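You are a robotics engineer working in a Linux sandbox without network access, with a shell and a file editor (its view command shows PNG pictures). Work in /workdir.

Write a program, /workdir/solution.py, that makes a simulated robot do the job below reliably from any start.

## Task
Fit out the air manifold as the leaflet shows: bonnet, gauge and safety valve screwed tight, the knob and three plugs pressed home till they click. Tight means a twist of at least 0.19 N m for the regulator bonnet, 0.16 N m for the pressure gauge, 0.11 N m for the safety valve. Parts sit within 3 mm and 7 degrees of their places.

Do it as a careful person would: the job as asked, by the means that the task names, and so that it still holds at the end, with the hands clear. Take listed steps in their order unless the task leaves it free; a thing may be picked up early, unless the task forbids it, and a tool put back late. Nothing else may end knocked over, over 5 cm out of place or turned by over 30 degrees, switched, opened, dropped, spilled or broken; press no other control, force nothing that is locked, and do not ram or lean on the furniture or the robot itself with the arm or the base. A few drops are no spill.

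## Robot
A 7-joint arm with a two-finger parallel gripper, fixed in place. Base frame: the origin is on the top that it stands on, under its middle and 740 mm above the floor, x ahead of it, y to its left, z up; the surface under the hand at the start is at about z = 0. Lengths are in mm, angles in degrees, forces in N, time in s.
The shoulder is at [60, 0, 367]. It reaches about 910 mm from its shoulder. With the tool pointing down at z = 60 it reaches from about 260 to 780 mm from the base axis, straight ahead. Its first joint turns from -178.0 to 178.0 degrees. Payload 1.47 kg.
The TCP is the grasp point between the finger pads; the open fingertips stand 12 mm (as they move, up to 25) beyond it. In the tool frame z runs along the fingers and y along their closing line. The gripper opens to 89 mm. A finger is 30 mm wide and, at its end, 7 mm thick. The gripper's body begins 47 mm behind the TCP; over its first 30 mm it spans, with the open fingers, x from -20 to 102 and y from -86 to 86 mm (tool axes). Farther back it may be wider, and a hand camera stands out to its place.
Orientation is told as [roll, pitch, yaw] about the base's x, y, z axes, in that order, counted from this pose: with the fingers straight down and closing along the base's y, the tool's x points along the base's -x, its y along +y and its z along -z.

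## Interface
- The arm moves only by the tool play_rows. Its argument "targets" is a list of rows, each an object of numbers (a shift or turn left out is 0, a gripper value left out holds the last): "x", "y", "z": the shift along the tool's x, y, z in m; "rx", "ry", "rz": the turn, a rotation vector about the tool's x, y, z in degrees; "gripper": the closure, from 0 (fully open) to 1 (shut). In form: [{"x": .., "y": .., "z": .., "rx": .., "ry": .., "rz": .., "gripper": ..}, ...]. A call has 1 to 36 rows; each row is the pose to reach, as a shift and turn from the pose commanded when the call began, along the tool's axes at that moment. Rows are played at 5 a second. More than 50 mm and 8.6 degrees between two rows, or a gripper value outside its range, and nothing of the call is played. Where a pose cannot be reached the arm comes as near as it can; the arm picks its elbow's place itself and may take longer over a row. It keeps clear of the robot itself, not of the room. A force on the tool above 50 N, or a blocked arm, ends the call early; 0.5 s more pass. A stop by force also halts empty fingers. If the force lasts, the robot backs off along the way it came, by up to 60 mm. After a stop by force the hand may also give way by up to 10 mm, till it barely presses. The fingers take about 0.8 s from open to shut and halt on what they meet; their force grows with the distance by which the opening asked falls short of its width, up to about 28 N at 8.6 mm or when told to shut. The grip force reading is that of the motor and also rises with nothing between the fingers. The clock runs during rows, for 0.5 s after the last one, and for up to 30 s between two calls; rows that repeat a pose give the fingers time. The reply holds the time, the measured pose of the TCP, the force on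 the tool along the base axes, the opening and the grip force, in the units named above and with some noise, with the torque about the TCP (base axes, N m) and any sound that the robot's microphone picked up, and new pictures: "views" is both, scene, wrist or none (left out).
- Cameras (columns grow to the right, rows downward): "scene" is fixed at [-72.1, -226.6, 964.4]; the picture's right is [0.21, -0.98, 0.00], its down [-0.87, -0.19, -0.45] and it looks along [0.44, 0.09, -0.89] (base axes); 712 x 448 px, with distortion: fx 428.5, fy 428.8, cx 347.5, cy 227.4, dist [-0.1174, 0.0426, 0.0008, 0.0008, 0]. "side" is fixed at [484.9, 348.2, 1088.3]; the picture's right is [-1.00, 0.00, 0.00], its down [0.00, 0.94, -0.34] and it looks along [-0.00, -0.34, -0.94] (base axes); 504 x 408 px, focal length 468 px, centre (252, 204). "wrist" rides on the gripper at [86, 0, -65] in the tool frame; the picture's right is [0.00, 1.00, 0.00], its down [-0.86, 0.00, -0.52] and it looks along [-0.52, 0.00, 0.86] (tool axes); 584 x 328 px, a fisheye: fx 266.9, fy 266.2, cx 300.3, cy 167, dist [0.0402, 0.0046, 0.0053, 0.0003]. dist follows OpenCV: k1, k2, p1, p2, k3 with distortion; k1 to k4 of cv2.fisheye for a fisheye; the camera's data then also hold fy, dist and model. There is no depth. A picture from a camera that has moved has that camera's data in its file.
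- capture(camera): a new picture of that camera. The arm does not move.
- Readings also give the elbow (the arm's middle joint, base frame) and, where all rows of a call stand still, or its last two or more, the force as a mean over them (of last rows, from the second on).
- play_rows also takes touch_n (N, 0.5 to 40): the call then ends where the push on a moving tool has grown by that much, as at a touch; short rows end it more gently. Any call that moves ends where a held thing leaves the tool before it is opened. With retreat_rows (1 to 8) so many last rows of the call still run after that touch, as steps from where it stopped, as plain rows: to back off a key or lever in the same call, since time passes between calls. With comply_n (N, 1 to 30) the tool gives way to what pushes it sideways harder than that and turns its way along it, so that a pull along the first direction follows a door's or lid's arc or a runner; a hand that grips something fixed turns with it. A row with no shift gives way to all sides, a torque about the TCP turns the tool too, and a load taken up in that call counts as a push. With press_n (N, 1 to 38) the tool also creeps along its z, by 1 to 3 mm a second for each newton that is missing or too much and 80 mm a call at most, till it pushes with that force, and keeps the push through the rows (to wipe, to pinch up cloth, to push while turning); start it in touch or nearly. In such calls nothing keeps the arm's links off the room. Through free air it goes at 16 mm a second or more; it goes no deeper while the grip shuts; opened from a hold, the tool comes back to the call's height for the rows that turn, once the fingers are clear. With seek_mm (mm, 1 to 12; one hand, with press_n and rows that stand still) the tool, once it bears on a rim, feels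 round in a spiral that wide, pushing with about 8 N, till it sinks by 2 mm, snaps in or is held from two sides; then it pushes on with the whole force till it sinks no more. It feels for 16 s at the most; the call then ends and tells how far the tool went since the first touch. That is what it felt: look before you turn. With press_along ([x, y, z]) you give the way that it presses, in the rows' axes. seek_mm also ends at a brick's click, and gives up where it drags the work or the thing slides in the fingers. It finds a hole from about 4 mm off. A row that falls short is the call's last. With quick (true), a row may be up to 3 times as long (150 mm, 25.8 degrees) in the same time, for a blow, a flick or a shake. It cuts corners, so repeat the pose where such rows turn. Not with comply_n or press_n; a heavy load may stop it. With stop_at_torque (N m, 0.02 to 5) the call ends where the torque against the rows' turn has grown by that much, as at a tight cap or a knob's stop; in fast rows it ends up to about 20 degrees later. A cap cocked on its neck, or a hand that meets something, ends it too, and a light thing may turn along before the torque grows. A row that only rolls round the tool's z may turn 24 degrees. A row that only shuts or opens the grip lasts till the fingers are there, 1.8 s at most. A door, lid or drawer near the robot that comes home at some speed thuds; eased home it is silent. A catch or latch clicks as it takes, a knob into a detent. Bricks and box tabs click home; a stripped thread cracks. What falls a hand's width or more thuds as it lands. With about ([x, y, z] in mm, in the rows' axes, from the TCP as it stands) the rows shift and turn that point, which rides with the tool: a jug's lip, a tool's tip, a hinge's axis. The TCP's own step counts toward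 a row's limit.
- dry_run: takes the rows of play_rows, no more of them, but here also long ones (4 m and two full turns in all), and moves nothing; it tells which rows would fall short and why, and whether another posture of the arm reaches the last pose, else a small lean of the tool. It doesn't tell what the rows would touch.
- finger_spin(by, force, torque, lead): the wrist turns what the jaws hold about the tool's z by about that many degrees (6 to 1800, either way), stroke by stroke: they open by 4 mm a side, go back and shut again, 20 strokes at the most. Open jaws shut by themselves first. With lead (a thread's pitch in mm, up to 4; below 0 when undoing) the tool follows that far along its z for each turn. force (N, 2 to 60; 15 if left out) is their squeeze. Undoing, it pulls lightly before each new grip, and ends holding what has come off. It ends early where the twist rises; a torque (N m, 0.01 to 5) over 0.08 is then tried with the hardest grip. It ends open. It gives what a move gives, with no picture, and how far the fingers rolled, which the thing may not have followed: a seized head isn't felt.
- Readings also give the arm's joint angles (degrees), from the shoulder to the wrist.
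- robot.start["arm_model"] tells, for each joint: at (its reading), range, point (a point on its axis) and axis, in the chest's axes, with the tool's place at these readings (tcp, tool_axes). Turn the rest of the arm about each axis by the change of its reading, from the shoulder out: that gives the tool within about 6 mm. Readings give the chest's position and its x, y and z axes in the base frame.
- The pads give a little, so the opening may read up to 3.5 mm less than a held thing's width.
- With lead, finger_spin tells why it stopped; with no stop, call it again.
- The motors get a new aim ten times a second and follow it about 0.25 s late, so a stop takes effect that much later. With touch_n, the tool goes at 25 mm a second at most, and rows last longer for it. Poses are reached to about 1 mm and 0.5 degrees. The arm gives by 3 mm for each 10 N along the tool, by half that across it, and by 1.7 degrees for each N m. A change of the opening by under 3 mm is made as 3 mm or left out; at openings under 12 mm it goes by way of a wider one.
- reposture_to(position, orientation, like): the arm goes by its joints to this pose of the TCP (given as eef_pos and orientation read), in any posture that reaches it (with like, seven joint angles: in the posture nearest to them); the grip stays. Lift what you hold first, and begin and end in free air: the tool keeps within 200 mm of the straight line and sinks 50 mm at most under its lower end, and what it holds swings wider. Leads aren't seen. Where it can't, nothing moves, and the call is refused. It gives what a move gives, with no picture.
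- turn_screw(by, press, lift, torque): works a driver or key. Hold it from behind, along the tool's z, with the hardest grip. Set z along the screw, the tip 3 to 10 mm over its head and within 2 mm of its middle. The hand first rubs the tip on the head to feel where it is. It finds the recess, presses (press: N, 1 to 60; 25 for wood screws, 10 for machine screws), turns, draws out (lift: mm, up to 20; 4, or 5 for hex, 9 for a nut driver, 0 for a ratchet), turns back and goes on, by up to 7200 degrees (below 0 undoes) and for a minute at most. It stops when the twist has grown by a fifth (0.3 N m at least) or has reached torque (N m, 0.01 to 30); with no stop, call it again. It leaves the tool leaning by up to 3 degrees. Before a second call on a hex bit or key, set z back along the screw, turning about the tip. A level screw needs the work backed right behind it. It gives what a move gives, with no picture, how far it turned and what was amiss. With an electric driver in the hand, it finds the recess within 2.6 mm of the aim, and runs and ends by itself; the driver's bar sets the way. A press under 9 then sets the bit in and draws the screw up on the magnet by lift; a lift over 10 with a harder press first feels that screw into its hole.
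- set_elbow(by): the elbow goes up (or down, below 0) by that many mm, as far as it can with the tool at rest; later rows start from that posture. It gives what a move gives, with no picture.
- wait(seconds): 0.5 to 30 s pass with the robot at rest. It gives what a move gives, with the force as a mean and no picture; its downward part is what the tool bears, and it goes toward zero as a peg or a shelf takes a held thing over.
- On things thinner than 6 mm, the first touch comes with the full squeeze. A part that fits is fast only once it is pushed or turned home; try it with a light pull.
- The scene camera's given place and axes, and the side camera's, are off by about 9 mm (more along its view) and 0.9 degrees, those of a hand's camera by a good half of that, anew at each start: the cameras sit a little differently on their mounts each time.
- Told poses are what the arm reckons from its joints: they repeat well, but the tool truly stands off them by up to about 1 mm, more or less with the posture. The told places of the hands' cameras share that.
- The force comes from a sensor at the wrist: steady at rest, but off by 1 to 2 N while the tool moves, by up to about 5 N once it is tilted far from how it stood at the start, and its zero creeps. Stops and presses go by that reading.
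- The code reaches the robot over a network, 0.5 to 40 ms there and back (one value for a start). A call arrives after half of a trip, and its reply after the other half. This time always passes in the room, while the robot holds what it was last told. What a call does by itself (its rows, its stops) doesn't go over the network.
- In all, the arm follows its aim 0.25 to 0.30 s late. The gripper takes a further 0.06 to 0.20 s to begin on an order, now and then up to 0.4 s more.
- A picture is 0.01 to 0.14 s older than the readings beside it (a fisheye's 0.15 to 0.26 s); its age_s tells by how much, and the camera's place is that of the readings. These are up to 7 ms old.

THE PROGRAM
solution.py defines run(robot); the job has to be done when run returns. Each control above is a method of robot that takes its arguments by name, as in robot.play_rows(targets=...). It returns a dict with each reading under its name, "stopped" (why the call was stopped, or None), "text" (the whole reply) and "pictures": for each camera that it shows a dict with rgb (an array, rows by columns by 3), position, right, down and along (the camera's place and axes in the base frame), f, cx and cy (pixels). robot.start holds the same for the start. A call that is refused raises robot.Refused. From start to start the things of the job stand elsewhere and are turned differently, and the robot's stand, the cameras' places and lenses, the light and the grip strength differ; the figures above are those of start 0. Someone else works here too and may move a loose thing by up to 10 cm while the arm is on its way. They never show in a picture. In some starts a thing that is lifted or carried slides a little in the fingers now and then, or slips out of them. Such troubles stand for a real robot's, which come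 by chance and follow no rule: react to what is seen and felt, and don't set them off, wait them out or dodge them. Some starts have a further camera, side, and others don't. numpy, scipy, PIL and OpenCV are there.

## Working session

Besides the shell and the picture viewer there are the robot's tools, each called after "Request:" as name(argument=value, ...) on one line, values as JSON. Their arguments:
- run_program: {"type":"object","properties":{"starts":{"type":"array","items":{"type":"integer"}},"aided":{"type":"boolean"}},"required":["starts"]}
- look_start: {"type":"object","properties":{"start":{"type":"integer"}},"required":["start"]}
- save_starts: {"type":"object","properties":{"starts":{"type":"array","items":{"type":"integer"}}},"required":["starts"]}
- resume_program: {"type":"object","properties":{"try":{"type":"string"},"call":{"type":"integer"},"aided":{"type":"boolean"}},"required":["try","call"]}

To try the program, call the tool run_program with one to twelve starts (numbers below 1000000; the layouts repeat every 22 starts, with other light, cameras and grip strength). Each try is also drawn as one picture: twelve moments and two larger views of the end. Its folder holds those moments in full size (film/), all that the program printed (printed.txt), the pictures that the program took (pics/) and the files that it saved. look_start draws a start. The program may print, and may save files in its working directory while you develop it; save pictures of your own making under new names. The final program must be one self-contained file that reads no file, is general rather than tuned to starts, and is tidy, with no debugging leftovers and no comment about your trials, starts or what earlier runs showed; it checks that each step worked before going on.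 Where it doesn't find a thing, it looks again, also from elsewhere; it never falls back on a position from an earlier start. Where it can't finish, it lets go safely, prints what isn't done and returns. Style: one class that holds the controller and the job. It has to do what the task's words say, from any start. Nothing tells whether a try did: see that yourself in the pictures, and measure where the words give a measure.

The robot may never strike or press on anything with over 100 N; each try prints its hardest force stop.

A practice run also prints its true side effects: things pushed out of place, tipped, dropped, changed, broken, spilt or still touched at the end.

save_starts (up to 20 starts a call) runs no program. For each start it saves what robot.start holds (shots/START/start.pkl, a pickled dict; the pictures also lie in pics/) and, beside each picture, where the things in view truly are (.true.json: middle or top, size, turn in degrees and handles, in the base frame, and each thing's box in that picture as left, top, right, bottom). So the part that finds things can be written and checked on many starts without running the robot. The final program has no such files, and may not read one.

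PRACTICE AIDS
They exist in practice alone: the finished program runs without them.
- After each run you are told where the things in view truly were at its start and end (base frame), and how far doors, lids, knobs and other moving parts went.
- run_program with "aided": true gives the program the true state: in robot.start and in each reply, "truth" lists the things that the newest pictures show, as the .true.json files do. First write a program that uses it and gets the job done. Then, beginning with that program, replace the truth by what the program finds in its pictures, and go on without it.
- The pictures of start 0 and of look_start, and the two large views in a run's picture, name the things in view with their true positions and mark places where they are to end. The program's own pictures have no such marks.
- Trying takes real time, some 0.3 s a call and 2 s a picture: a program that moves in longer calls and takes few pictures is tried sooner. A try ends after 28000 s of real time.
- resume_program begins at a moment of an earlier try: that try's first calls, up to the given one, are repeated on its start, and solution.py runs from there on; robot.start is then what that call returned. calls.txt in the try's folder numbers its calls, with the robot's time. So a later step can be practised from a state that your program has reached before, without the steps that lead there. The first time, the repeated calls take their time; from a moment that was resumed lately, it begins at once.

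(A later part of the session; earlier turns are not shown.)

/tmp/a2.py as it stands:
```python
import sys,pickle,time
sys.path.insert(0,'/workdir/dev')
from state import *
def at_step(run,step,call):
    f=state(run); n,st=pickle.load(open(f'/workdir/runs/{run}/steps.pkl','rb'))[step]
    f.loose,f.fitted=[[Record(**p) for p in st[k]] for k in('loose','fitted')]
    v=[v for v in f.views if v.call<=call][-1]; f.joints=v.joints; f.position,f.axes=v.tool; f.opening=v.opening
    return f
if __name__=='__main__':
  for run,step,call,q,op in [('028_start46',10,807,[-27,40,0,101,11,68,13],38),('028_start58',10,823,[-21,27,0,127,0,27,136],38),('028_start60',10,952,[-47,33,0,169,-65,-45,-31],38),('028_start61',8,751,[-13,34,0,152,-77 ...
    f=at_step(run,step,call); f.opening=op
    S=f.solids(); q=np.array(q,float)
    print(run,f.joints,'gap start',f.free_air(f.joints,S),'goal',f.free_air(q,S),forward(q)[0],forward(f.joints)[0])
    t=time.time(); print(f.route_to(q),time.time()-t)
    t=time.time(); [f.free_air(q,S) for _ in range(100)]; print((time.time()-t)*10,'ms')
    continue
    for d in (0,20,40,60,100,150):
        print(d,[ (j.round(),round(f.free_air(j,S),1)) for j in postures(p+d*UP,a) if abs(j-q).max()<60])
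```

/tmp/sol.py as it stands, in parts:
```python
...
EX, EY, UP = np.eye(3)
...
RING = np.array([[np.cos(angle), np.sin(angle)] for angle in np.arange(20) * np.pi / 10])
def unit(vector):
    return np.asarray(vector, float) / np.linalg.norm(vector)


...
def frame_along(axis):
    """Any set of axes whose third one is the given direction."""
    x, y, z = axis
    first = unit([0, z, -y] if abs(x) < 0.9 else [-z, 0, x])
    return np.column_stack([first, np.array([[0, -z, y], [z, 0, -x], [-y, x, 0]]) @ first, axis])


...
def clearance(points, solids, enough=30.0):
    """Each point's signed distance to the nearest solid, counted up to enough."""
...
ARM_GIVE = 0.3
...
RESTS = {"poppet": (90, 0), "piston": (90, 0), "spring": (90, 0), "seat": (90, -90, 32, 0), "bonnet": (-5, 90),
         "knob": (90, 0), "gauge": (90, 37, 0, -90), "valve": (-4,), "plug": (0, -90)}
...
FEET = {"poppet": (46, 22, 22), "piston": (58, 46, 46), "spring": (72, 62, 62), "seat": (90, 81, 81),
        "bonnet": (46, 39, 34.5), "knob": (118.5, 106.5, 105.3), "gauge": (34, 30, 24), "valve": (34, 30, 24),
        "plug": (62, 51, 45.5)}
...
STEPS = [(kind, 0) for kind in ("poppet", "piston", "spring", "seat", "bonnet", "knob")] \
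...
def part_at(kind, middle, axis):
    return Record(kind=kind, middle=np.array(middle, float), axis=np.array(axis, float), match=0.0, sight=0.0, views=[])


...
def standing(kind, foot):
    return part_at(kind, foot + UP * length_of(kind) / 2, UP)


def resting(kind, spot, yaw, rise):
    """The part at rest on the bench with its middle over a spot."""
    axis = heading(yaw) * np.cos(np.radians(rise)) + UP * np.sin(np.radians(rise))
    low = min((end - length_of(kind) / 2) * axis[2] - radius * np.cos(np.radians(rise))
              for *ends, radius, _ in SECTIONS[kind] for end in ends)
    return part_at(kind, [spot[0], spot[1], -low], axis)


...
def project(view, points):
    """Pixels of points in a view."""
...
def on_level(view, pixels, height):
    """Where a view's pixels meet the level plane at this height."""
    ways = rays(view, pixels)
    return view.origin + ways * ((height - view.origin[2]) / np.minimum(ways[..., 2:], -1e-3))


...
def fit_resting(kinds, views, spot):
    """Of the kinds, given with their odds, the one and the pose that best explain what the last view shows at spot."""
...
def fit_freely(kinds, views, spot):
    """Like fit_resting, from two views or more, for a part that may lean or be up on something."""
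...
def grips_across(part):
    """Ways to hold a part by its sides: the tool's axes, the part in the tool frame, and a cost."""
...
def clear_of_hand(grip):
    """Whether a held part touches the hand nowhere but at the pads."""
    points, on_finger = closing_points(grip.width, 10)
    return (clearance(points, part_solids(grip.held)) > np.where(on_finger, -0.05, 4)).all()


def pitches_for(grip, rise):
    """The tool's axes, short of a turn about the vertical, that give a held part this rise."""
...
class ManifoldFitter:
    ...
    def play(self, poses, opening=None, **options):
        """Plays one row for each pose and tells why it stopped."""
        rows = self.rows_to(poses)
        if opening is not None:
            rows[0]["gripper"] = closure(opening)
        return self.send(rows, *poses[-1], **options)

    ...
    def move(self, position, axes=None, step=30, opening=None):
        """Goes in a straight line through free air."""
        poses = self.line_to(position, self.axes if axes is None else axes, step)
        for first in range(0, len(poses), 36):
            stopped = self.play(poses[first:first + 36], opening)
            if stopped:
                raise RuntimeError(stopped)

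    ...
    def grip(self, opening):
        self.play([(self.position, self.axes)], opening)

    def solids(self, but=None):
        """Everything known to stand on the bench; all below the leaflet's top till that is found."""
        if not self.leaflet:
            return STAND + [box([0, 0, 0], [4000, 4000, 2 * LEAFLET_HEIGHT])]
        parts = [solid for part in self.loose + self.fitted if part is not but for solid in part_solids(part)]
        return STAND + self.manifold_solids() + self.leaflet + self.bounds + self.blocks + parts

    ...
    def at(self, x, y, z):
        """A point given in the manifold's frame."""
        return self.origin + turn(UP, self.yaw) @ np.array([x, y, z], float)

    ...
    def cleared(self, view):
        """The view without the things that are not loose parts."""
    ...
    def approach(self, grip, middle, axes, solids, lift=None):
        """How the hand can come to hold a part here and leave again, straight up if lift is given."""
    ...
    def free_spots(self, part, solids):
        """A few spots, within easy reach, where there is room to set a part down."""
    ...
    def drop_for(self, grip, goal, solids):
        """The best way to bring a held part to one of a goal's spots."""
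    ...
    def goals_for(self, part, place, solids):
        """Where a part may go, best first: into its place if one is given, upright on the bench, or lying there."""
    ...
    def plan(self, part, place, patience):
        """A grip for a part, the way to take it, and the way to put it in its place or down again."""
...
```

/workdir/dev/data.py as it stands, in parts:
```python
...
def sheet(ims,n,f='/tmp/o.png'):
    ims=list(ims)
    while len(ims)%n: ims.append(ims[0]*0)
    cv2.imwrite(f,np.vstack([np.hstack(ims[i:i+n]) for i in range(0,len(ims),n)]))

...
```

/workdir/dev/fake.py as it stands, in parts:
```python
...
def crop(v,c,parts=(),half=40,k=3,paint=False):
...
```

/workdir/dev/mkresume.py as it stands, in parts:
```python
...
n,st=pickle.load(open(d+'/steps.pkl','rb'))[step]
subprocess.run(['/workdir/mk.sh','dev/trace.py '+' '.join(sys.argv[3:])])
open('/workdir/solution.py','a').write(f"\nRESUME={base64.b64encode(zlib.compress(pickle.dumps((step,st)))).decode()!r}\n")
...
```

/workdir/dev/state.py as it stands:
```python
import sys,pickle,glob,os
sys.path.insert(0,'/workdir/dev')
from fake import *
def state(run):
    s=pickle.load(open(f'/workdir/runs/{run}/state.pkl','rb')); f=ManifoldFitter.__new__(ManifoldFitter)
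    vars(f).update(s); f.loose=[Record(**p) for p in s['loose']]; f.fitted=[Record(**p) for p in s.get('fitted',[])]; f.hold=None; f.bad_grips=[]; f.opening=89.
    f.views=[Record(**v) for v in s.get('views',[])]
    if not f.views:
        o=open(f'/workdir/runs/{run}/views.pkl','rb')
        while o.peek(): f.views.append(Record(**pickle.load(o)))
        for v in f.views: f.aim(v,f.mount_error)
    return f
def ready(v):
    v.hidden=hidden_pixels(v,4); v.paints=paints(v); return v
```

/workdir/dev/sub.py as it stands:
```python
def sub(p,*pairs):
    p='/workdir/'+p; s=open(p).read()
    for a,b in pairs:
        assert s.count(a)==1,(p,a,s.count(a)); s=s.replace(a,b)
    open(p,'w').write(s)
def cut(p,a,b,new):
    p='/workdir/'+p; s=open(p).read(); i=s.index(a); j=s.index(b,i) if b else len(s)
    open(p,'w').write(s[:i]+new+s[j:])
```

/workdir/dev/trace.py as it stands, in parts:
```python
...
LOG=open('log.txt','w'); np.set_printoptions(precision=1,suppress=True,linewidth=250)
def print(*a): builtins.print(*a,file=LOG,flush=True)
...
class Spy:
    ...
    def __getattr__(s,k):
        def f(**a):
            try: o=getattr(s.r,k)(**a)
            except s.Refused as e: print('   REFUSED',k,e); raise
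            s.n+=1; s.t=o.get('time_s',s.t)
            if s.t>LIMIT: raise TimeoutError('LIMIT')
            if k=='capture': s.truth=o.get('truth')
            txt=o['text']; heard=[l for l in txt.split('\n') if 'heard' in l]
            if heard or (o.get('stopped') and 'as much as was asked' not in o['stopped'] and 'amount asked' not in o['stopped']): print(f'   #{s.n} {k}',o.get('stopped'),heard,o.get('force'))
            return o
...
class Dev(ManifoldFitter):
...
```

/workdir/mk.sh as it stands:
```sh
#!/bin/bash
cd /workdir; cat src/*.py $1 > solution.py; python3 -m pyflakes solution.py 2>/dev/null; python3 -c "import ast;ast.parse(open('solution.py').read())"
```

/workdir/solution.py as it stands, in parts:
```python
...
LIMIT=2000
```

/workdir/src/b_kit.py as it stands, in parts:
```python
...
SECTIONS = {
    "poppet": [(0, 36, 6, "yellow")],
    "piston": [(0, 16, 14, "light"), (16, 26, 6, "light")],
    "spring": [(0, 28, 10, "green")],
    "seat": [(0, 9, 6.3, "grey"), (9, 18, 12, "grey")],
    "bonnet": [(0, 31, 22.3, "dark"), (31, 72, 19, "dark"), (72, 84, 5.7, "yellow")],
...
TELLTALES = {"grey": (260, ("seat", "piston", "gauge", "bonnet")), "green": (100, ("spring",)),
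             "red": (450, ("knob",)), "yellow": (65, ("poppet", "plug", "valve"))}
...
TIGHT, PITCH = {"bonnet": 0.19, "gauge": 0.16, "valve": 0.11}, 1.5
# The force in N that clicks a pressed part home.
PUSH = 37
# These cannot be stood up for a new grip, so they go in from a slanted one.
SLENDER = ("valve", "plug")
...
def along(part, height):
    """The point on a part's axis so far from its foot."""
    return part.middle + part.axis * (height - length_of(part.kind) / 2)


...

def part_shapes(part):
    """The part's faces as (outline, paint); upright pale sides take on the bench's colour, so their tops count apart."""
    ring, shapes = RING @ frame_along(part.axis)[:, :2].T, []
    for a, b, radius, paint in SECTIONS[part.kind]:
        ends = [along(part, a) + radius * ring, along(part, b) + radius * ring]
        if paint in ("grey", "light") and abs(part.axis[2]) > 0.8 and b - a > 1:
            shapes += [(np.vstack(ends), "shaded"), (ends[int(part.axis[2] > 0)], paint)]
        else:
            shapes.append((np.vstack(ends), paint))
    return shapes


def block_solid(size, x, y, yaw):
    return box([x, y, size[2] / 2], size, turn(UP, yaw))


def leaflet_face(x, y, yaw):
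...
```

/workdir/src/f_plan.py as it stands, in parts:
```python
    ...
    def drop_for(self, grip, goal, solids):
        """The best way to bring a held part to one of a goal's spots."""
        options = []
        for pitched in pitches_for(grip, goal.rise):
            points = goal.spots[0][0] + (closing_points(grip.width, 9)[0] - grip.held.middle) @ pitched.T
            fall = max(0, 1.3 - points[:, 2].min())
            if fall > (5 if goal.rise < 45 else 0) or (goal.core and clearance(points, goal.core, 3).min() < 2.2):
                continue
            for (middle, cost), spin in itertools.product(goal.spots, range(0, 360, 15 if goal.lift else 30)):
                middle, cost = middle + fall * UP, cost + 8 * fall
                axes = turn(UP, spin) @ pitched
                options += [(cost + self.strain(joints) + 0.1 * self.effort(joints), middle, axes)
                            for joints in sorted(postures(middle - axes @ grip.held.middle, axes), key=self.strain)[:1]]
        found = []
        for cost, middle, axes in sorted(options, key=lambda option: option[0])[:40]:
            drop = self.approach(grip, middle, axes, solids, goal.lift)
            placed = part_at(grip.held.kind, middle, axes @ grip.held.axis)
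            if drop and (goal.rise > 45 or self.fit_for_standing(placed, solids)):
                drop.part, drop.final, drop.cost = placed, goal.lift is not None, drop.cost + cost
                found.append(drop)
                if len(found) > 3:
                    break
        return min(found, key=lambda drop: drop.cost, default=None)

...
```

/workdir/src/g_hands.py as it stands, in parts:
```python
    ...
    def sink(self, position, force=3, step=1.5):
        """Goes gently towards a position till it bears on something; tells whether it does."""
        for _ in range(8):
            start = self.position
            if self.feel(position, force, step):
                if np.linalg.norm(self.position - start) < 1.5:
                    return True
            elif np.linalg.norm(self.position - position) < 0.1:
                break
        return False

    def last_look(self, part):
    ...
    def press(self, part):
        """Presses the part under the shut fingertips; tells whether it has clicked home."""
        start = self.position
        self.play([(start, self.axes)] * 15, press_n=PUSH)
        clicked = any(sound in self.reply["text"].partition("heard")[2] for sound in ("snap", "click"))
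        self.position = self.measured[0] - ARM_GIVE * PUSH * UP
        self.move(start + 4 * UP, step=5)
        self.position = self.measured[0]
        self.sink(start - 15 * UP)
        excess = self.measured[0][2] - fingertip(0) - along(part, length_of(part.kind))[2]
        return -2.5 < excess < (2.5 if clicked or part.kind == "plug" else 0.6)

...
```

```bash
cd /workdir; sed -n '8,200p' runs/028_start50/log.txt | cut -c1-330 | grep -v "^Trying\|bring(" | head -70
```

```text
#67-67 t85 plan(<plug [168.9 338.7   9. ] ax[-32 -95   0] m0.83> None 100) -> (<grip slNone w41.0 c55 tipH22> <at [160.9 338.7  25.8] q[  73   12    0  153    0   15 -102] op50.0 c52> <at [103.8 471.8  25.8] q[ 85  26   0 127   0  26  29] op55.0 c45>)
#73-75 t100 last_look -> ([0.1 0.  0. ] R)
#67-82 t109 take -> None
s-2.8/#82-91 t123 put_down -> None
#91-91 t123 plan(<plug [246.2 175.1   9. ] ax[51 86  0] m0.79> [209.9 220.   -0. ] 100) -> (<grip sl100 w18 c15 tipH15> <at [241.6 167.3  29.2] q[ 26   1   0 178 -38  -9   6] op27 c132> <at [ 31.9 500.3  29.2] q[ 95  28   0 124 -22  25  85] op32 c58>)
#91-91 t123 hemmed_in(<plug [247.8 173.1   9. ] ax[51 86  0] m0.79> [246.2 175.1   9. ] 10) -> True
TRUE [247.0, 173.0, 9.0] d[0.5 0.2 0. ] tilt 90 #91-97 t133 inspect(<plug [247.8 173.1   9. ] ax[51 86  0] m0.79>) -> <plug [247.5 173.2   9. ] ax[53 85  0] m0.81>
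#97-97 t133 plan(<plug [247.5 173.2   9. ] ax[53 85  0] m0.81> None 100) -> (<grip sl100 w18 c15 tipH15> <at [242.7 165.5  29.2] q[ 26   0   0 178 -36  -9   5] op27 c123> <at [ 31.9 500.3  29.2] q[ 95  28   0 124 -22  25  85] op32 c60>)
#101-103 t140 last_look -> ([0. 0. 0.] R)
#97-110 t149 take -> None
s-3.0/#110-120 t163 put_down -> None
TRUE [126.0, 300.0, 18.0] d[ 0.5 -0.3  0. ] tilt 0 #120-126 t170 inspect(<poppet [126.5 299.9  18. ] ax[  0   0 100] m0.70>) -> <poppet [126.5 299.7  18. ] ax[  0   0 100] m0.70>
#126-126 t170 plan(<poppet [126.5 299.7  18. ] ax[  0   0 100] m0.70> [209.8 475.   -0. ] 100) -> (<grip sl0 w12 c24 tipH28> <at [126.5 299.7  52.9] q[ 77  -1   0 162   0  18  47] op26 c28> <final [209.8 475.   74.9] q[ 72  24   0 122   0  34  72] op26 c11>)
#129-131 t176 last_look -> ([-0.1  0.4  0. ] R)
#126-138 t185 take -> None
p-0.2 #138-146 t198 put_in -> None
#146-151 t204 touch_top(<poppet [209.8 475.   40. ] ax[  0   0 100] m0.00>) -> -0.11
#146-152 t206 secure(<poppet [209.8 475.   40. ] ax[  0   0 100] m0.00>) -> None
TRUE [190.0, 674.0, 13.0] d[-0.2 -0.6  0. ] tilt 0 #152-160 t216 inspect(<piston [190.7 673.7  13. ] ax[  0   0 100] m0.88>) -> <piston [189.8 673.4  13. ] ax[  0   0 100] m0.76>
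#160-160 t216 plan(<piston [189.8 673.4  13. ] ax[  0   0 100] m0.76> [209.8 475.   -0. ] 100) -> (<grip sl0 w28 c5 tipH5> <at [189.8 673.4  29.7] q[  79   61    0   63    0   56 -101] op42 c10> <final [209.8 475.   75.7] q[ 72  24   0 122   0  34  57] op42 c14>)
#162-164 t224 last_look -> ([-0.  -0.1  0. ] R)
#160-171 t232 take -> None
   #172 reposture_to the held thing left the tool; the commanded pose is now the measured one [] [0.1, -0.7, -0.6]
#171 t234 put_in(<final [209.8 475.   75.7] q[ 72  24   0 122   0  34  57] op42 c14>) RAISED RuntimeError('the held thing left the tool; the commanded pose is now the measured one')
#172-176 t241 touch_top(<piston [209.8 475.   59. ] ax[  0   0 100] m0.00>) -> -6.21
#172 t243 secure(<piston [209.8 475.   59. ] ax[  0   0 100] m0.00>) RAISED RuntimeError('the piston was not in its place')
#177-182 t249 touch_top(<poppet [209.8 475.   40. ] ax[  0   0 100] m0.00>) -> 0.09
#177-183 t251 secure(<poppet [209.8 475.   40. ] ax[  0   0 100] m0.00>) -> None
#183-202 t271 survey() -> None
TRUE [251.0, 525.0, 14.0] d[-1.  -0.1  0. ] tilt 90 #202-208 t282 inspect(<piston [250.1 519.8  13. ] ax[  0   0 100] m0.59>) -> <piston [250.  524.9  14. ] ax[-32  95   0] m0.59>
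#208-208 t282 plan(<piston [250.  524.9  14. ] ax[-32  95   0] m0.59> [209.8 475.   -0. ] 100) -> (<grip sl90 w28 c10 tipH20> <at [247.8 531.5  27.7] q[ 71  38   0 105   0  36 -38] op33 c36> <at [393.8 388.5  27.7] q[  49   31    0  119    0   30 -101] op42 c59>)
#210 t289 last_look(<piston [250.  524.9  14. ] ax[-32  95   0] m0.59>) RAISED RuntimeError('the piston has moved')
#208 t289 take(<piston [250.  524.9  14. ] ax[-32  95   0] m0.59> <grip sl90 w28 c10 tipH20> <at [247.8 531.5  27.7] q[ 71  38   0 105   0  36 -38] op33 c36>) RAISED RuntimeError('the piston has moved')
#213-218 t298 touch_top(<poppet [209.8 475.   40. ] ax[  0   0 100] m0.00>) -> -0.11
#213-219 t299 secure(<poppet [209.8 475.   40. ] ax[  0   0 100] m0.00>) -> None
TRUE [251.0, 525.0, 14.0] d[-0.7 -0.2  0. ] tilt 90 #219-226 t306 inspect(<piston [250.  524.9  14. ] ax[-32  95   0] m0.59>) -> <piston [250.3 524.8  14. ] ax[-33  95   0] m0.54>
#226-226 t306 plan(<piston [250.3 524.8  14. ] ax[-33  95   0] m0.54> [209.8 475.   -0. ] 100) -> (<grip sl-90 w28 c10 tipH20> <at [248.  531.4  27.7] q[ 71  38   0 105   0  36 141] op33 c35> <at [393.8 381.5  27.7] q[ 49  30   0 120   0  30  19] op42 c60>)
#229-231 t315 last_look -> ([0.  0.1 0. ] R)
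#226-238 t324 take -> None
#238-247 t338 put_down -> None
TRUE [402.0, 382.0, 14.0] d[-0.2 -0.   0. ] tilt 90 #247-253 t345 inspect(<piston [399.8 385.   14. ] ax[-87 -50   0] m1.00>) -> <piston [401.8 382.   14. ] ax[-88 -48   0] m0.42>
#253-253 t345 plan(<piston [401.8 382.   14. ] ax[-88 -48   0] m0.42> [209.8 475.   -0. ] 200) -> (<grip sl-90 w28 c3 tipH10> <at [404.5 383.4  27.7] q[ 48  31   0 118   0  31  20] op42 c8> <at [399.8 382.   27.7] q[ 48  31   0 119   0  30 138] op42 c45>)
#256 t353 last_look(<piston [401.8 382.   14. ] ax[-88 -48   0] m0.42>) RAISED RuntimeError('the piston has moved')
#253 t353 take(<piston [401.8 382.   14. ] ax[-88 -48   0] m0.42> <grip sl-90 w28 c3 tipH10> <at [404.5 383.4  27.7] q[ 48  31   0 118   0  31  20] op42 c8>) RAISED RuntimeError('the piston has moved')
#259-264 t362 touch_top(<poppet [209.8 475.   40. ] ax[  0   0 100] m0.00>) -> -0.01
#259-265 t363 secure(<poppet [209.8 475.   40. ] ax[  0   0 100] m0.00>) -> None
TRUE [402.0, 382.0, 14.0] d[-0.2 -0.   0. ] tilt 90 #265-271 t370 inspect(<piston [401.8 382.   14. ] ax[-88 -48   0] m0.42>) -> <piston [401.8 382.   14. ] ax[-88 -48   0] m0.75>
#271-271 t370 plan(<piston [401.8 382.   14. ] ax[-88 -48   0] m0.75> [209.8 475.   -0. ] 100) -> (<grip sl80 w28 c6 tipH9> <at [401.9 382.   30. ] q[  48   28    0  127  -12   16 -149] op42 c20> <at [399.8 384.9  30. ] q[ 51  35   0 110  -9  44 -32] op42 c45>)
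#273-275 t377 last_look -> ([-0.1  0.2  0. ] R)
#271-282 t387 take -> None
#282-290 t400 put_down -> None
TRUE [402.0, 385.0, 14.0] d[-0.4 -8.  -1. ] tilt 90 #290-296 t406 inspect(<piston [399.8 385.   14. ] ax[  0 100   0] m1.00>) -> <piston [401.6 377.   13. ] ax[  0   0 100] m0.58>
#296-296 t406 plan(<piston [401.6 377.   13. ] ax[  0   0 100] m0.58> [209.8 475.   -0. ] 200) -> (<grip sl0 w28 c5 tipH5> <at [401.6 377.   29.7] q[ 48  30   0 119   0  30 -12] op42 c5> <final [209.8 475.   75.7] q[ 72  24   0 122   0  34  72] op42 c11>)
#299-301 t412 last_look -> ([-0.4 -0.1  0. ] R)
#296 t418 take(<piston [401.6 377.   13. ] ax[  0   0 100] m0.58> <grip sl0 w28 c5 tipH5> <at [401.6 377.   29.7] q[ 48  30   0 119   0  30 -12] op42 c5>) RAISED RuntimeError('the fingers closed on 31.2 mm, which is not the piston')
#307-312 t431 touch_top(<poppet [209.8 475.   40. ] ax[  0   0 100] m0.00>) -> -0.11
#307-313 t432 secure(<poppet [209.8 475.   40. ] ax[  0   0 100] m0.00>) -> None
#313-333 t454 survey() -> None
TRUE [401.0, 384.0, 14.0] d[-0.8  0.1  0. ] tilt 90 #333-340 t463 inspect(<piston [401.6 377.   13. ] ax[  0   0 100] m0.58>) -> <piston [400.2 384.1  14. ] ax[  1 100   0] m0.63>
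#340-340 t463 plan(<piston [400.2 384.1  14. ] ax[  1 100   0] m0.63> [209.8 475.   -0. ] 100) -> (<grip sl90 w28 c3 tipH10> <at [400.2 381.1  27.7] q[ 48  31   0 119   0  30 -41] op42 c8> <at [401.3 382.4  27.7] q[ 48  31   0 118   0  30 -72] op42 c56>)
#342 t471 last_look(<piston [400.2 384.1  14. ] ax[  1 100   0] m0.63>) RAISED RuntimeError('the piston has moved')
#340 t471 take(<piston [400.2 384.1  14. ] ax[  1 100   0] m0.63> <grip sl90 w28 c3 tipH10> <at [400.2 381.1  27.7] q[ 48  31   0 119   0  30 -41] op42 c8>) RAISED RuntimeError('the piston has moved')
#345-350 t480 touch_top(<poppet [209.8 475.   40. ] ax[  0   0 100] m0.00>) -> -0.11
#345-351 t481 secure(<poppet [209.8 475.   40. ] ax[  0   0 100] m0.00>) -> None
TRUE [401.0, 384.0, 14.0] d[-0.5 -6.8 -1. ] tilt 90 #351-357 t489 inspect(<piston [400.2 384.1  14. ] ax[  1 100   0] m0.63>) -> <piston [400.5 377.2  13. ] ax[  0   0 100] m0.60>
#357-357 t489 plan(<piston [400.5 377.2  13. ] ax[  0   0 100] m0.60> [209.8 475.   -0. ] 100) -> (<grip sl0 w28 c5 tipH5> <at [400.5 377.2  29.7] q[  48   30    0  120    0   30 -132] op42 c6> <final [209.8 475.   75.7] q[ 72  24   0 122   0  34 -33] op42 c4>)
#359-361 t495 last_look -> ([0.4 4.2 0. ] R)
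    SLID w 25.6 TRUE [401.0, 382.0, 74.0] d[-0.9 -0.  -1.2] tilt 90 expect tilt 0 tool [-0.9  0.  -1.2]
#357-368 t505 take -> None
    SLID w 25.6 TRUE [210.0, 475.0, 110.0] d[-0.4  0.6 -0.7] tilt 90 expect tilt 0 tool [-0.7  0.3 -0.7]
```

```bash
cd /workdir; cat > /tmp/a4.py <<'E'
import sys,pickle,time
sys.path.insert(0,'/workdir/dev')
from state import *
f=state('028_start50'); ims=[]
for v in f.views:
    if 202<v.call<=210 or 247<v.call<=256 or 290<v.call<=301:
        T=[t for t in v.truth if 'piston' in t['name']]
        if T:
            ready(v); c=np.array(T[0]['centre'],float); ims+= [crop(v,c,half=35,k=3),crop(v,c,half=35,k=3,paint=True)]
print(T); sheet(ims,6)
E
python3 /tmp/a4.py
```

```text
[{'name': 'nylon piston', 'centre': [402.0, 385.0, 14.0], 'size': [28.0, 28.0, 26.0], 'yaw': 180.0, 'tilt': 90, 'foot_top_z': [-5.0, 33.0]}]
```

View /tmp/o.png

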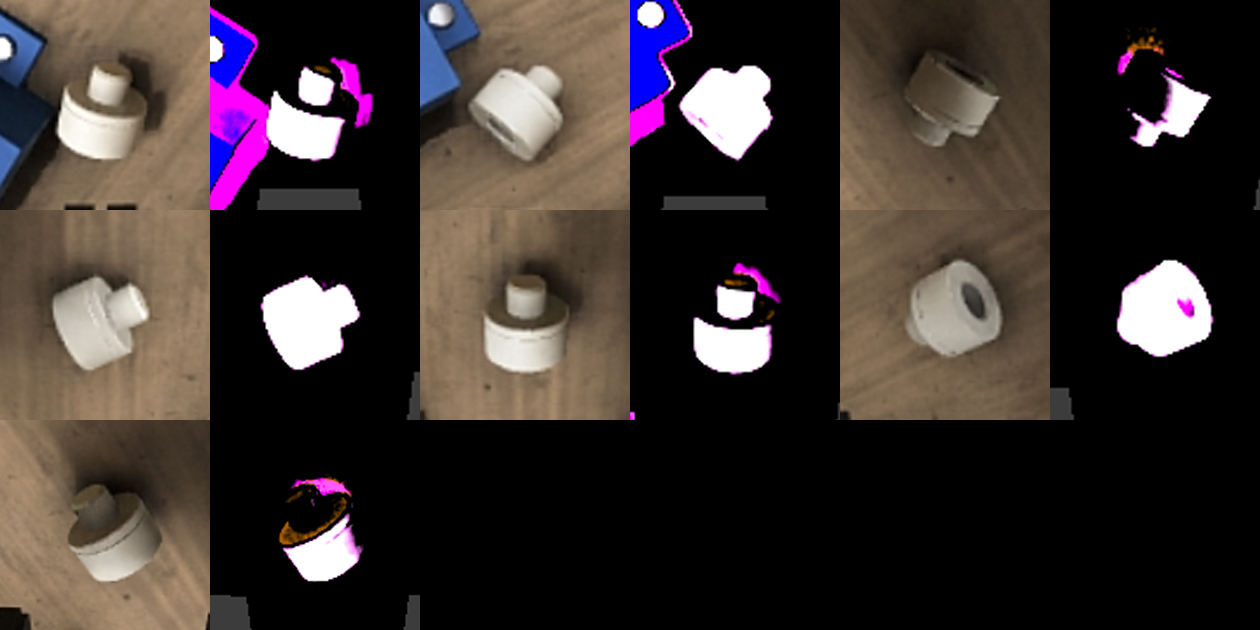

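```bash
cd /workdir; python3 - <<'E'
import sys; sys.path.insert(0,'/workdir/dev')
from sub import *
cut('src/b_kit.py','def part_shapes(part):','def block_solid','''def part_shapes(part):
    """The part's faces as (outline, paint); steep pale faces take on the bench's colour, so they count apart."""
    ring, shapes = RING @ frame_along(part.axis)[:, :2].T, []
    for a, b, radius, paint in SECTIONS[part.kind]:
        ends = np.array([along(part, a) + radius * ring, along(part, b) + radius * ring])
        pale = paint in ("grey", "light") and b - a > 1
        if pale and abs(part.axis[2]) > 0.8:
            shapes += [(np.vstack(ends), "shaded"), (ends[int(part.axis[2] > 0)], paint)]
        elif pale and abs(part.axis[2]) < 0.3 and radius > 5:
            shapes += [(np.vstack(ends), "shaded"), (np.vstack(ends[:, ring[:, 2] > 0.5]), paint)]
        else:
            shapes.append((np.vstack(ends), paint))
    return shapes


''')
E
cat > /tmp/a5.py <<'E'
import sys,pickle,time
sys.path.insert(0,'/workdir/dev')
from state import *
f=state('028_start50'); f.loose=[]
for lo,hi in [(202,208),(219,226),(247,253),(265,271),(290,296),(333,340),(351,357),(152,160)]:
    V=[f.cleared(ready(v)) for v in f.views if lo<v.call<=hi][-2:]
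    T=[t for t in V[-1].truth if 'piston' in t['name']][0]; c=np.array(T['centre'],float)
    kinds={k:0.85 if k!='piston' else 1 for k in TELLTALES['grey'][1]}
    spot=on_level(V[-1],project(V[-1],c+[2,-2,0]),15)
    for p in (fit_resting(kinds,V,spot),fit_freely(kinds,V,spot),fit_resting(kinds,V[-1:],spot)):
        print(lo,T['tilt'],p.kind,p.middle-c,p.axis,round(p.score),round(p.match,2))
E
python3 /tmp/a5.py; cat /tmp/t7.py | head -40
```

```text
202 90 piston [-0.94 -0.23  0.  ] [-0.31  0.95  0.  ] 496 0.7
202 90 seat [-0.55 -2.12  6.54] [ 0.1  -0.55  0.83] 352 0.87
202 90 piston [-0.96  0.17  0.  ] [-0.31  0.95  0.  ] 616 0.91
219 90 piston [-0.6  -0.22  0.  ] [-0.3   0.95  0.  ] 510 0.69
219 90 seat [-0.77 -3.59  4.81] [ 0.26 -0.53  0.81] 355 0.88
219 90 piston [-0.38  0.34  0.  ] [-0.3   0.95  0.  ] 671 0.91
247 90 piston [ 3.41 -2.77  0.  ] [ 0.16 -0.99  0.  ] 303 0.41
247 90 seat [ 3.08 -4.61  6.89] [-0.04  0.96 -0.28] 262 0.66
247 90 piston [-0.31  0.48  0.  ] [-0.87 -0.5   0.  ] 649 0.96
265 90 piston [-0.41 -0.07  0.  ] [-0.88 -0.48  0.  ] 549 0.82
265 90 piston [-0.54 -0.31  0.61] [-0.87 -0.49  0.06] 549 0.82
265 90 piston [-0.72 -0.29  0.  ] [-0.88 -0.47  0.  ] 452 0.68
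290 90 piston [-0.01 -1.02  0.  ] [0.02 1.   0.  ] 534 0.71
290 90 seat [-0.4  -4.95  1.84] [-0.07 -0.33  0.94] 352 0.88
290 90 piston [-0.   -0.49  0.  ] [-0.01  1.    0.  ] 705 0.94
333 90 piston [-0.76  0.14  0.  ] [0.02 1.   0.  ] 522 0.73
333 90 seat [-0.58 -2.86  3.52] [-0.15 -0.38  0.91] 349 0.88
333 90 piston [-0.7   0.31  0.  ] [-0.  1.  0.] 630 0.92
351 90 piston [-0.32 -0.17  0.  ] [-0.  1.  0.] 542 0.73
351 90 piston [-0.36 -0.33  0.11] [0.   1.   0.01] 555 0.73
351 90 piston [-0.74 -0.35  0.  ] [0.03 1.   0.  ] 390 0.52
152 0 piston [-0.26 -0.64  0.  ] [ 0. -0.  1.] 560 0.76
152 0 piston [-1.21 -6.17 -2.07] [-0.18 -0.96  0.2 ] 499 0.72
152 0 piston [-0.27 -0.59  0.  ] [ 0. -0.  1.] 673 0.93
import sys; sys.path.insert(0,'/workdir/dev')
from fake import *
from multiprocessing import Pool
def one(S):
    f=world(S); f.joints=np.array([0,0,0,90,0,90,0.]); out=[]
    f.loose=[p for p in f.loose if p.sight>.15]
    for kind,x in STEPS:
        ps=[p for p in f.loose if p.kind==kind]
        if not ps: continue
        p=ps[0]; t0=time.time(); seq=[]; bad=False
        for n in range(4):
            try: g,pk,dr=f.plan(p,f.at(x,0,0),100*(n+1))
            except RuntimeError as e: seq.append('FAIL'); bad=True; break
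            pit=lambda R:round(np.degrees(np.arcsin(R[2,0])))
            seq.append(f"[sl {g.slant} pitch {pit(pk.axes)}>{pit(dr.axes)} roll {np.degrees(np.arcsin(pk.axes[2,1])):.0f} op {pk.opening-g.width:.0f} c {g.cost:.0f},{pk.cost:.0f},{dr.cost:.0f} tipH {(np.array([0,0,fingertip(g.width)])-along(g.held,0))@g.held.axis:.0f}]")
            f.joints=dr.joints
            f.loose=[q for q in f.loose if q is not p]
            if dr.final: break
            p=dr.part; f.loose.append(p)
        else: bad=True
        f.fitted.append(standing(kind,f.at(x,0,FEET[kind][2])))
        if bad or len(seq)>2 or time.time()-t0>6 or pk.cost+dr.cost>110: out.append(f"  {kind} {ps[0].middle.round()} ax {ps[0].axis.round(1)} {time.time()-t0:.1f}s "+' '.join(seq))
    return '\n'.join([f'S{S} L{S%22}']+out)
with Pool(2) as p:
    for r in p.imap(one,[int(a) for a in sys.argv[1:]] or STARTS): print(r,flush=True)
```

```bash
cd /workdir; cat > /tmp/a6.py <<'E'
import sys,pickle,time
sys.path.insert(0,'/workdir/dev')
from state import *
f=state(sys.argv[1]); f.loose=[]; f.joints=np.array([0,0,0,90,0,90,0.])
for i,(kind,x) in enumerate(STEPS[:9]):
  if len(sys.argv)>2 and kind not in sys.argv[2:]: continue
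  f.fitted=[standing(k,f.at(x,0,FEET[k][2])) for k,x in STEPS[:i]]
  for rise in RESTS[kind]+((-90,) if kind in('knob',) else ()):
    for yaw in ((0,120,240) if abs(rise)<90 else (0,)):
        spot=f.free_spots(standing(kind,f.at(0,0,0)),f.solids())[0][0]
        p=resting(kind,spot,yaw,rise); seq=[]; t0=time.time()
        for n in range(6):
            try: g,pk,dr=f.plan(p,f.at(x,0,0),100*(n+1))
            except RuntimeError as e: seq.append('FAIL'); break
            pit=lambda R:round(np.degrees(np.arcsin(R[2,0])))
            seq.append(f"[sl {g.slant} pitch {pit(pk.axes)}>{pit(dr.axes)} c {g.cost:.0f},{pk.cost:.0f},{dr.cost:.0f} ->{'in' if dr.final else round(np.degrees(np.arcsin(dr.part.axis[2].clip(-1,1))))}]")
            if dr.final: break
            p=dr.part
        print(kind,rise,yaw,'%.1f'%(time.time()-t0),' '.join(seq),flush=True)
E
python3 /tmp/a6.py 028_start50
```

```text
poppet 90 0 0.3 [sl 0 pitch 0>0 c 24,9,14 ->in]
poppet 0 0 0.7 [sl 60 pitch -30>60 c 48,8,22 ->90] [sl 0 pitch 0>0 c 24,9,14 ->in]
poppet 0 120 0.8 [sl 60 pitch -30>60 c 48,10,22 ->90] [sl 0 pitch 0>0 c 24,9,14 ->in]
poppet 0 240 0.9 [sl 60 pitch -30>60 c 48,44,22 ->90] [sl 0 pitch 0>0 c 24,9,14 ->in]
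piston 90 0 0.3 [sl 0 pitch 0>0 c 5,9,14 ->in]
piston 0 0 0.7 [sl 60 pitch -30>60 c 53,8,23 ->90] [sl 0 pitch 0>0 c 5,9,14 ->in]
piston 0 120 0.6 [sl 60 pitch -30>60 c 53,10,23 ->90] [sl 0 pitch 0>0 c 5,9,14 ->in]
piston 0 240 1.4 [sl 60 pitch -30>60 c 53,44,23 ->90] [sl 0 pitch 0>0 c 5,9,14 ->in]
spring 90 0 0.6 [sl 0 pitch 0>0 c 1,9,14 ->in]
spring 0 0 1.0 [sl 60 pitch -30>60 c 18,8,23 ->90] [sl 0 pitch 0>0 c 1,9,14 ->in]
spring 0 120 1.2 [sl 60 pitch -30>60 c 18,10,23 ->90] [sl 0 pitch 0>0 c 1,9,14 ->in]
spring 0 240 1.3 [sl 60 pitch -30>60 c 18,45,23 ->90] [sl 0 pitch 0>0 c 1,9,14 ->in]
seat 90 0 0.6 [sl 0 pitch 0>0 c 6,9,21 ->in]
seat -90 0 2.6 [sl -120 pitch 60>-30 c 25,11,57 ->0] [sl 60 pitch -30>60 c 19,8,25 ->90] [sl 0 pitch 0>0 c 6,9,21 ->in]
seat 32 0 1.5 [sl -40 pitch 18>-40 c 14,9,17 ->90] [sl 0 pitch 0>0 c 6,9,21 ->in]
seat 32 120 0.4 [sl 0 pitch 55>0 c 40,14,21 ->in]
seat 32 240 1.5 [sl 60 pitch 2>60 c 10,10,24 ->90] [sl 0 pitch 0>0 c 6,9,21 ->in]
seat 0 0 1.2 [sl 60 pitch -30>60 c 34,16,26 ->90] [sl 0 pitch 0>0 c 6,9,21 ->in]
seat 0 120 1.1 [sl 60 pitch -30>60 c 34,10,26 ->90] [sl 0 pitch 0>0 c 6,9,21 ->in]
seat 0 240 1.3 [sl 60 pitch -30>60 c 34,45,26 ->90] [sl 0 pitch 0>0 c 6,9,21 ->in]
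bonnet -5 0 1.5 [sl -60 pitch 35>-60 c 26,10,16 ->90] [sl 0 pitch 0>0 c 2,9,14 ->in]
bonnet -5 120 1.5 [sl 60 pitch -35>60 c 22,10,23 ->90] [sl 0 pitch 0>0 c 2,9,14 ->in]
bonnet -5 240 1.6 [sl 60 pitch -35>60 c 22,58,23 ->90] [sl 0 pitch 0>0 c 2,9,14 ->in]
bonnet 90 0 0.9 [sl 0 pitch 0>0 c 2,9,14 ->in]
knob 90 0 0.4 [sl 0 pitch 0>0 c 4,9,14 ->in]
knob 0 0 2.2 [sl 60 pitch -29>60 c 46,46,32 ->90] [sl 0 pitch 0>0 c 4,10,14 ->in]
knob 0 120 1.1 [sl 60 pitch -30>60 c 24,10,32 ->90] [sl 0 pitch 0>0 c 4,10,14 ->in]
knob 0 240 1.7 [sl 60 pitch -29>60 c 46,10,32 ->90] [sl 0 pitch 0>0 c 4,10,14 ->in]
knob -90 0 4.5 [sl -130 pitch 50>-40 c 23,11,23 ->0] [sl 60 pitch -30>60 c 24,9,32 ->90] [sl 0 pitch 0>0 c 4,10,14 ->in]
gauge 90 0 0.9 [sl 0 pitch 0>0 c 2,9,14 ->in]
gauge 37 0 2.3 [sl 50 pitch -3>50 c 2,9,23 ->90] [sl 0 pitch 0>0 c 2,9,14 ->in]
gauge 37 120 0.4 [sl 0 pitch 53>0 c 17,57,14 ->in]
gauge 37 240 2.7 [sl 50 pitch -3>50 c 2,11,23 ->90] [sl 0 pitch 0>0 c 2,9,14 ->in]
gauge 0 0 2.1 [sl -50 pitch 40>-50 c 21,10,17 ->90] [sl 0 pitch 0>0 c 2,9,14 ->in]
gauge 0 120 2.0 [sl 50 pitch -40>50 c 16,10,23 ->90] [sl 0 pitch 0>0 c 2,9,14 ->in]
gauge 0 240 2.1 [sl 60 pitch -30>60 c 10,40,32 ->90] [sl 0 pitch 0>0 c 2,10,14 ->in]
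gauge -90 0 5.8 [sl -120 pitch 60>-30 c 22,16,22 ->0] [sl 50 pitch -40>50 c 16,10,23 ->90] [sl 0 pitch 0>0 c 2,9,14 ->in]
valve -4 0 0.6 [sl 60 pitch -34>60 c 28,8,72 ->in]
valve -4 120 0.6 [sl 60 pitch -34>60 c 28,10,72 ->in]
valve -4 240 1.9 [sl -100 pitch -6>-6 c 5,9,20 ->-4] [sl -50 pitch 44>-50 c 54,11,9 ->in]
plug 0 0 0.2 [sl -50 pitch 40>-50 c 20,10,8 ->in]
plug 0 120 0.4 [sl 50 pitch -40>50 c 21,10,54 ->in]
plug 0 240 0.4 [sl -60 pitch 30>-60 c 23,45,10 ->in]
plug -90 0 0.7 FAIL
```

```bash
cd /workdir; cat > /tmp/a7.py <<'E'
import sys,pickle,time
sys.path.insert(0,'/workdir/dev'); sys.path.insert(0,'/tmp')
from a2 import *
f=at_step('028_start50',1,253); f.loose=[p for p in f.loose if p.kind!='piston']
print([(p.kind,p.middle.round()) for p in f.loose])
for mid,ax in [([401.8,382,14],[-88,-48,0]),([400.2,384.1,14],[1,100,0])]:
    p=part_at('piston',mid,unit(ax)); S=f.solids()
    goals=f.goals_for(p,f.at(0,0,0),S)
    for g in grips_across(p):
        if abs(g.slant)<63 and pitches_for(g,90) and abs(g.axes[2,1])<.01:
            pk=f.approach(g,p.middle,g.axes,S)
            print(g.slant,round(g.cost),pk and round(pk.cost),clear_of_hand(g),bool(f.drop_for(g,goals[1],S)),g.held.middle)
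    print()
E
python3 /tmp/a7.py 2>&1 | head -70
```

```text
[('seat', array([307., 394.,   9.])), ('spring', array([402., 503.,  14.])), ('valve', array([374., 655.,  12.])), ('bonnet', array([ 49., 594.,  22.])), ('gauge', array([-13., 444.,  20.])), ('knob', array([168., 111.,  10.])), ('plug', array([301.,  60.,   9.])), ('plug', array([ 40., 505.,   9.])), ('plug', array([ 96., 463.,   9.]))]
30 67 None True False [18.15  0.   -2.72]
30 50 None True False [17.15  0.   -0.99]
30 34 None True False [16.15  0.    0.75]
30 29 None True False [15.15  0.    2.48]
30 26 None True False [14.15  0.    4.21]
30 24 None True False [13.15  0.    5.94]
30 23 None True False [12.15  0.    7.67]
30 21 None True False [11.15  0.    9.41]
30 21 None True False [10.15  0.   11.14]
30 22 None True False [ 9.15  0.   12.87]
30 24 None True False [ 8.15 -0.   14.6 ]
30 25 None True False [ 7.15 -0.   16.33]
30 27 None True False [ 6.15 -0.   18.07]
30 43 None True False [ 5.15 -0.   19.8 ]
30 59 None True False [ 4.15 -0.   21.53]
30 75 None True True [ 3.15 -0.   23.26]
40 75 None True False [20.03  0.    1.62]
40 59 None True False [18.75  0.    3.16]
40 42 None True False [17.46  0.    4.69]
40 26 None True False [16.18  0.    6.22]
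40 24 None True False [14.89  0.    7.75]
40 22 None True False [13.61  0.    9.28]
40 20 None True False [12.32  0.   10.82]
40 18 None True False [11.03  0.   12.35]
40 18 None True False [ 9.75  0.   13.88]
40 19 None True False [ 8.46  0.   15.41]
40 21 None True False [ 7.18 -0.   16.95]
40 23 None True False [ 5.89 -0.   18.48]
40 35 None True False [ 4.61 -0.   20.01]
40 51 None True False [ 3.32 -0.   21.54]
40 67 None True False [ 2.04 -0.   23.07]
50 68 None True False [21.    0.    5.34]
50 52 None True False [19.47  0.    6.63]
50 36 None True False [17.93  0.    7.91]
50 23 None True False [16.4  0.   9.2]
50 21 None True False [14.87  0.   10.49]
50 19 None True False [13.34  0.   11.77]
50 17 None True False [11.81  0.   13.06]
50 15 None True False [10.27  0.   14.34]
50 15 None True False [ 8.74  0.   15.63]
50 17 None True False [ 7.21  0.   16.91]
50 19 None True False [ 5.68 -0.   18.2 ]
50 20 None True False [ 4.15 -0.   19.48]
50 36 None True False [ 2.61 -0.   20.77]
50 52 151 True False [ 1.08 -0.   22.06]
50 68 138 True False [-0.45 -0.   23.34]
60 70 82 True False [22.19  0.    7.88]
60 54 82 True False [20.45  0.    8.88]
60 38 83 True False [18.72  0.    9.88]
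60 21 84 True False [16.99  0.   10.88]
60 19 94 True False [15.26  0.   11.88]
60 17 95 True False [13.53  0.   12.88]
60 15 95 True False [11.79  0.   13.88]
60 14 95 True False [10.06  0.   14.88]
60 12 96 True False [ 8.33  0.   15.88]
60 12 96 True False [ 6.6   0.   16.88]
60 13 97 True False [ 4.87  0.   17.88]
60 15 97 True False [ 3.13 -0.   18.88]
60 17 97 True False [ 1.4  -0.   19.88]
60 22 98 True False [-0.33 -0.   20.88]
60 38 98 True False [-2.06 -0.   21.88]
60 53 98 True True [-3.79 -0.   22.88]
-60 70 54 True False [-22.19  -0.     7.88]
-60 54 54 True False [-20.45  -0.     8.88]
-60 38 53 True False [-18.72  -0.     9.88]
-60 21 53 True False [-16.99  -0.    10.88]
-60 19 53 True False [-15.26  -0.    11.88]
-60 17 53 True False [-13.53  -0.    12.88]
-60 15 53 True False [-11.79  -0.    13.88]
```

```bash
cd /workdir; python3 - <<'E'
import sys; sys.path.insert(0,'/workdir/dev')
from sub import *
sub('src/f_plan.py',('''        options = []
        for pitched in pitches_for''','''        options, squat = [], SECTIONS[grip.held.kind][0][2] > 12
        for pitched in pitches_for'''),
('''            if fall > (5 if goal.rise < 45 else 0) or (goal.core and clearance(points, goal.core, 3).min() < 2.2):
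''','''            if fall > (14 if goal.rise < 45 else 6 * squat) or (goal.core and clearance(points, goal.core, 3).min() < 2.2):
'''),('cost + 8 * fall','cost + 5 * fall'))
E
python3 /tmp/a6.py 028_start50 piston knob plug seat gauge;  python3 /tmp/a6.py 028_start64 piston knob plug
```

```text
piston 90 0 0.3 [sl 0 pitch 0>0 c 5,9,14 ->in]
piston 0 0 0.8 [sl 60 pitch -30>60 c 22,8,38 ->90] [sl 0 pitch 0>0 c 5,9,14 ->in]
piston 0 120 0.8 [sl 60 pitch -30>60 c 22,10,38 ->90] [sl 0 pitch 0>0 c 5,9,14 ->in]
piston 0 240 1.1 [sl 60 pitch -30>60 c 22,44,38 ->90] [sl 0 pitch 0>0 c 5,9,14 ->in]
seat 90 0 0.6 [sl 0 pitch 0>0 c 6,9,21 ->in]
seat -90 0 3.6 [sl -120 pitch 60>-30 c 25,11,44 ->0] [sl 60 pitch -30>60 c 19,8,25 ->90] [sl 0 pitch 0>0 c 6,9,21 ->in]
seat 32 0 1.4 [sl -40 pitch 18>-40 c 14,9,17 ->90] [sl 0 pitch 0>0 c 6,9,21 ->in]
seat 32 120 0.3 [sl 0 pitch 55>0 c 40,14,21 ->in]
seat 32 240 1.5 [sl 60 pitch 2>60 c 10,10,24 ->90] [sl 0 pitch 0>0 c 6,9,21 ->in]
seat 0 0 1.2 [sl 60 pitch -30>60 c 34,16,26 ->90] [sl 0 pitch 0>0 c 6,9,21 ->in]
seat 0 120 1.2 [sl 60 pitch -30>60 c 34,10,26 ->90] [sl 0 pitch 0>0 c 6,9,21 ->in]
seat 0 240 1.3 [sl 60 pitch -30>60 c 34,45,26 ->90] [sl 0 pitch 0>0 c 6,9,21 ->in]
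knob 90 0 0.4 [sl 0 pitch 0>0 c 4,9,14 ->in]
knob 0 0 1.6 [sl 60 pitch -30>60 c 15,19,56 ->90] [sl 0 pitch 0>0 c 4,10,14 ->in]
knob 0 120 1.5 [sl 60 pitch -30>60 c 18,10,36 ->90] [sl 0 pitch 0>0 c 4,10,14 ->in]
knob 0 240 1.8 [sl 60 pitch -29>60 c 30,10,39 ->90] [sl 0 pitch 0>0 c 4,10,14 ->in]
knob -90 0 4.9 [sl -130 pitch 50>-40 c 23,11,23 ->0] [sl 60 pitch -30>60 c 18,9,36 ->90] [sl 0 pitch 0>0 c 4,10,14 ->in]
gauge 90 0 0.9 [sl 0 pitch 0>0 c 2,9,14 ->in]
gauge 37 0 2.3 [sl 50 pitch -3>50 c 2,9,23 ->90] [sl 0 pitch 0>0 c 2,9,14 ->in]
gauge 37 120 0.5 [sl 0 pitch 53>0 c 17,57,14 ->in]
gauge 37 240 2.8 [sl 50 pitch -3>50 c 2,11,23 ->90] [sl 0 pitch 0>0 c 2,9,14 ->in]
gauge 0 0 2.2 [sl -50 pitch 40>-50 c 21,10,17 ->90] [sl 0 pitch 0>0 c 2,9,14 ->in]
gauge 0 120 2.2 [sl 50 pitch -40>50 c 16,10,23 ->90] [sl 0 pitch 0>0 c 2,9,14 ->in]
gauge 0 240 2.2 [sl 60 pitch -30>60 c 10,40,32 ->90] [sl 0 pitch 0>0 c 2,10,14 ->in]
gauge -90 0 6.1 [sl -120 pitch 60>-30 c 22,16,22 ->0] [sl 50 pitch -40>50 c 16,10,23 ->90] [sl 0 pitch 0>0 c 2,9,14 ->in]
plug 0 0 0.2 [sl -50 pitch 40>-50 c 20,10,8 ->in]
plug 0 120 0.4 [sl 50 pitch -40>50 c 21,10,54 ->in]
plug 0 240 0.5 [sl -60 pitch 30>-60 c 23,45,10 ->in]
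plug -90 0 4.3 [sl -120 pitch 60>-30 c 22,16,59 ->0] [sl -60 pitch 30>-60 c 16,9,9 ->in]
piston 90 0 0.3 [sl 0 pitch 0>0 c 5,7,12 ->in]
piston 0 0 1.3 [sl 60 pitch -30>60 c 22,6,46 ->90] [sl 0 pitch 0>0 c 5,7,12 ->in]
piston 0 120 1.3 [sl 60 pitch -30>60 c 22,8,46 ->90] [sl 0 pitch 0>0 c 5,7,12 ->in]
piston 0 240 3.5 [sl -90 pitch 0>0 c 3,7,15 ->0] [sl 60 pitch -30>60 c 22,8,46 ->90] [sl 0 pitch 0>0 c 5,7,12 ->in]
knob 90 0 0.5 [sl 0 pitch 0>0 c 4,7,10 ->in]
knob 0 0 1.6 [sl -40 pitch 50>-40 c 25,13,24 ->90] [sl 0 pitch 0>0 c 4,7,10 ->in]
knob 0 120 1.4 [sl 60 pitch -30>60 c 18,8,39 ->90] [sl 0 pitch 0>0 c 4,7,10 ->in]
knob 0 240 3.3 [sl -90 pitch 0>0 c 1,7,15 ->0] [sl 60 pitch -30>60 c 18,8,39 ->90] [sl 0 pitch 0>0 c 4,7,10 ->in]
knob -90 0 3.2 [sl -130 pitch 50>-40 c 21,13,11 ->0] [sl 60 pitch -30>60 c 18,8,39 ->90] [sl 0 pitch 0>0 c 4,7,10 ->in]
plug 0 0 0.4 [sl -50 pitch 40>-50 c 20,11,7 ->in]
plug 0 120 0.6 [sl -60 pitch 30>-60 c 23,13,9 ->in]
plug 0 240 0.6 [sl -50 pitch 40>-50 c 20,56,7 ->in]
plug -90 0 2.3 [sl -130 pitch 50>-40 c 20,12,58 ->0] [sl -60 pitch 30>-60 c 16,9,8 ->in]
```

```bash
cd /workdir; python3 - <<'E'
import sys; sys.path.insert(0,'/workdir/dev')
from sub import *
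cut('src/g_hands.py','        start = self.position\n        self.play([(start, self.axes)] * 15','        self.move(start + 4 * UP, step=5)','''        start = self.position
        for force, rows in PUSHES:
            stopped = self.play([(self.position, self.axes)] * rows, press_n=force)
            clicked = any(sound in self.reply["text"].partition("heard")[2] for sound in ("snap", "click"))
            if clicked or stopped:
                break
        self.position = self.measured[0] - ARM_GIVE * self.reply["force"][2] * UP
''')
sub('src/b_kit.py',('''# The force in N that clicks a pressed part home.
PUSH = 37
''','''# The growing pushes on a pressed part till it clicks: the force in N, and for how many rows it is held.
PUSHES = ((15, 5), (27, 8), (37, 15))
'''))
sub('dev/trace.py',("            if heard or (","            if 'press_n' in a: LOG.write('P%d%s '%(a['press_n'],o.get('force')))\n            if heard or ("))
E
cat > dev/x3.py <<'E'

# ---- dev: drop parts on purpose
import zlib as _z
_old=Dev.travel; _seen=set(); LIMIT=3600
def _travel(s,route):
    r=np.random.default_rng(_z.crc32(str((s.robot.start['joint angles'],s.done)).encode()))
    if s.hold and s.done not in _seen and r.random()<0.45:
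        _seen.add(s.done); k=r.integers(len(route)-1); kind=s.hold.held.kind
        _old(s,list(route[:k+1])+[route[k]+(route[k+1]-route[k])*r.uniform(0.1,0.9)])
        s.grip(s.opening+16); s.robot.wait(seconds=1); s.grip(0); print('SABOTAGE',kind,s.position)
        raise RuntimeError('sabotage')
    _old(s,route)
Dev.travel=_travel
E
./mk.sh "dev/trace.py dev/x3.py"
```

```text
(no output)
```

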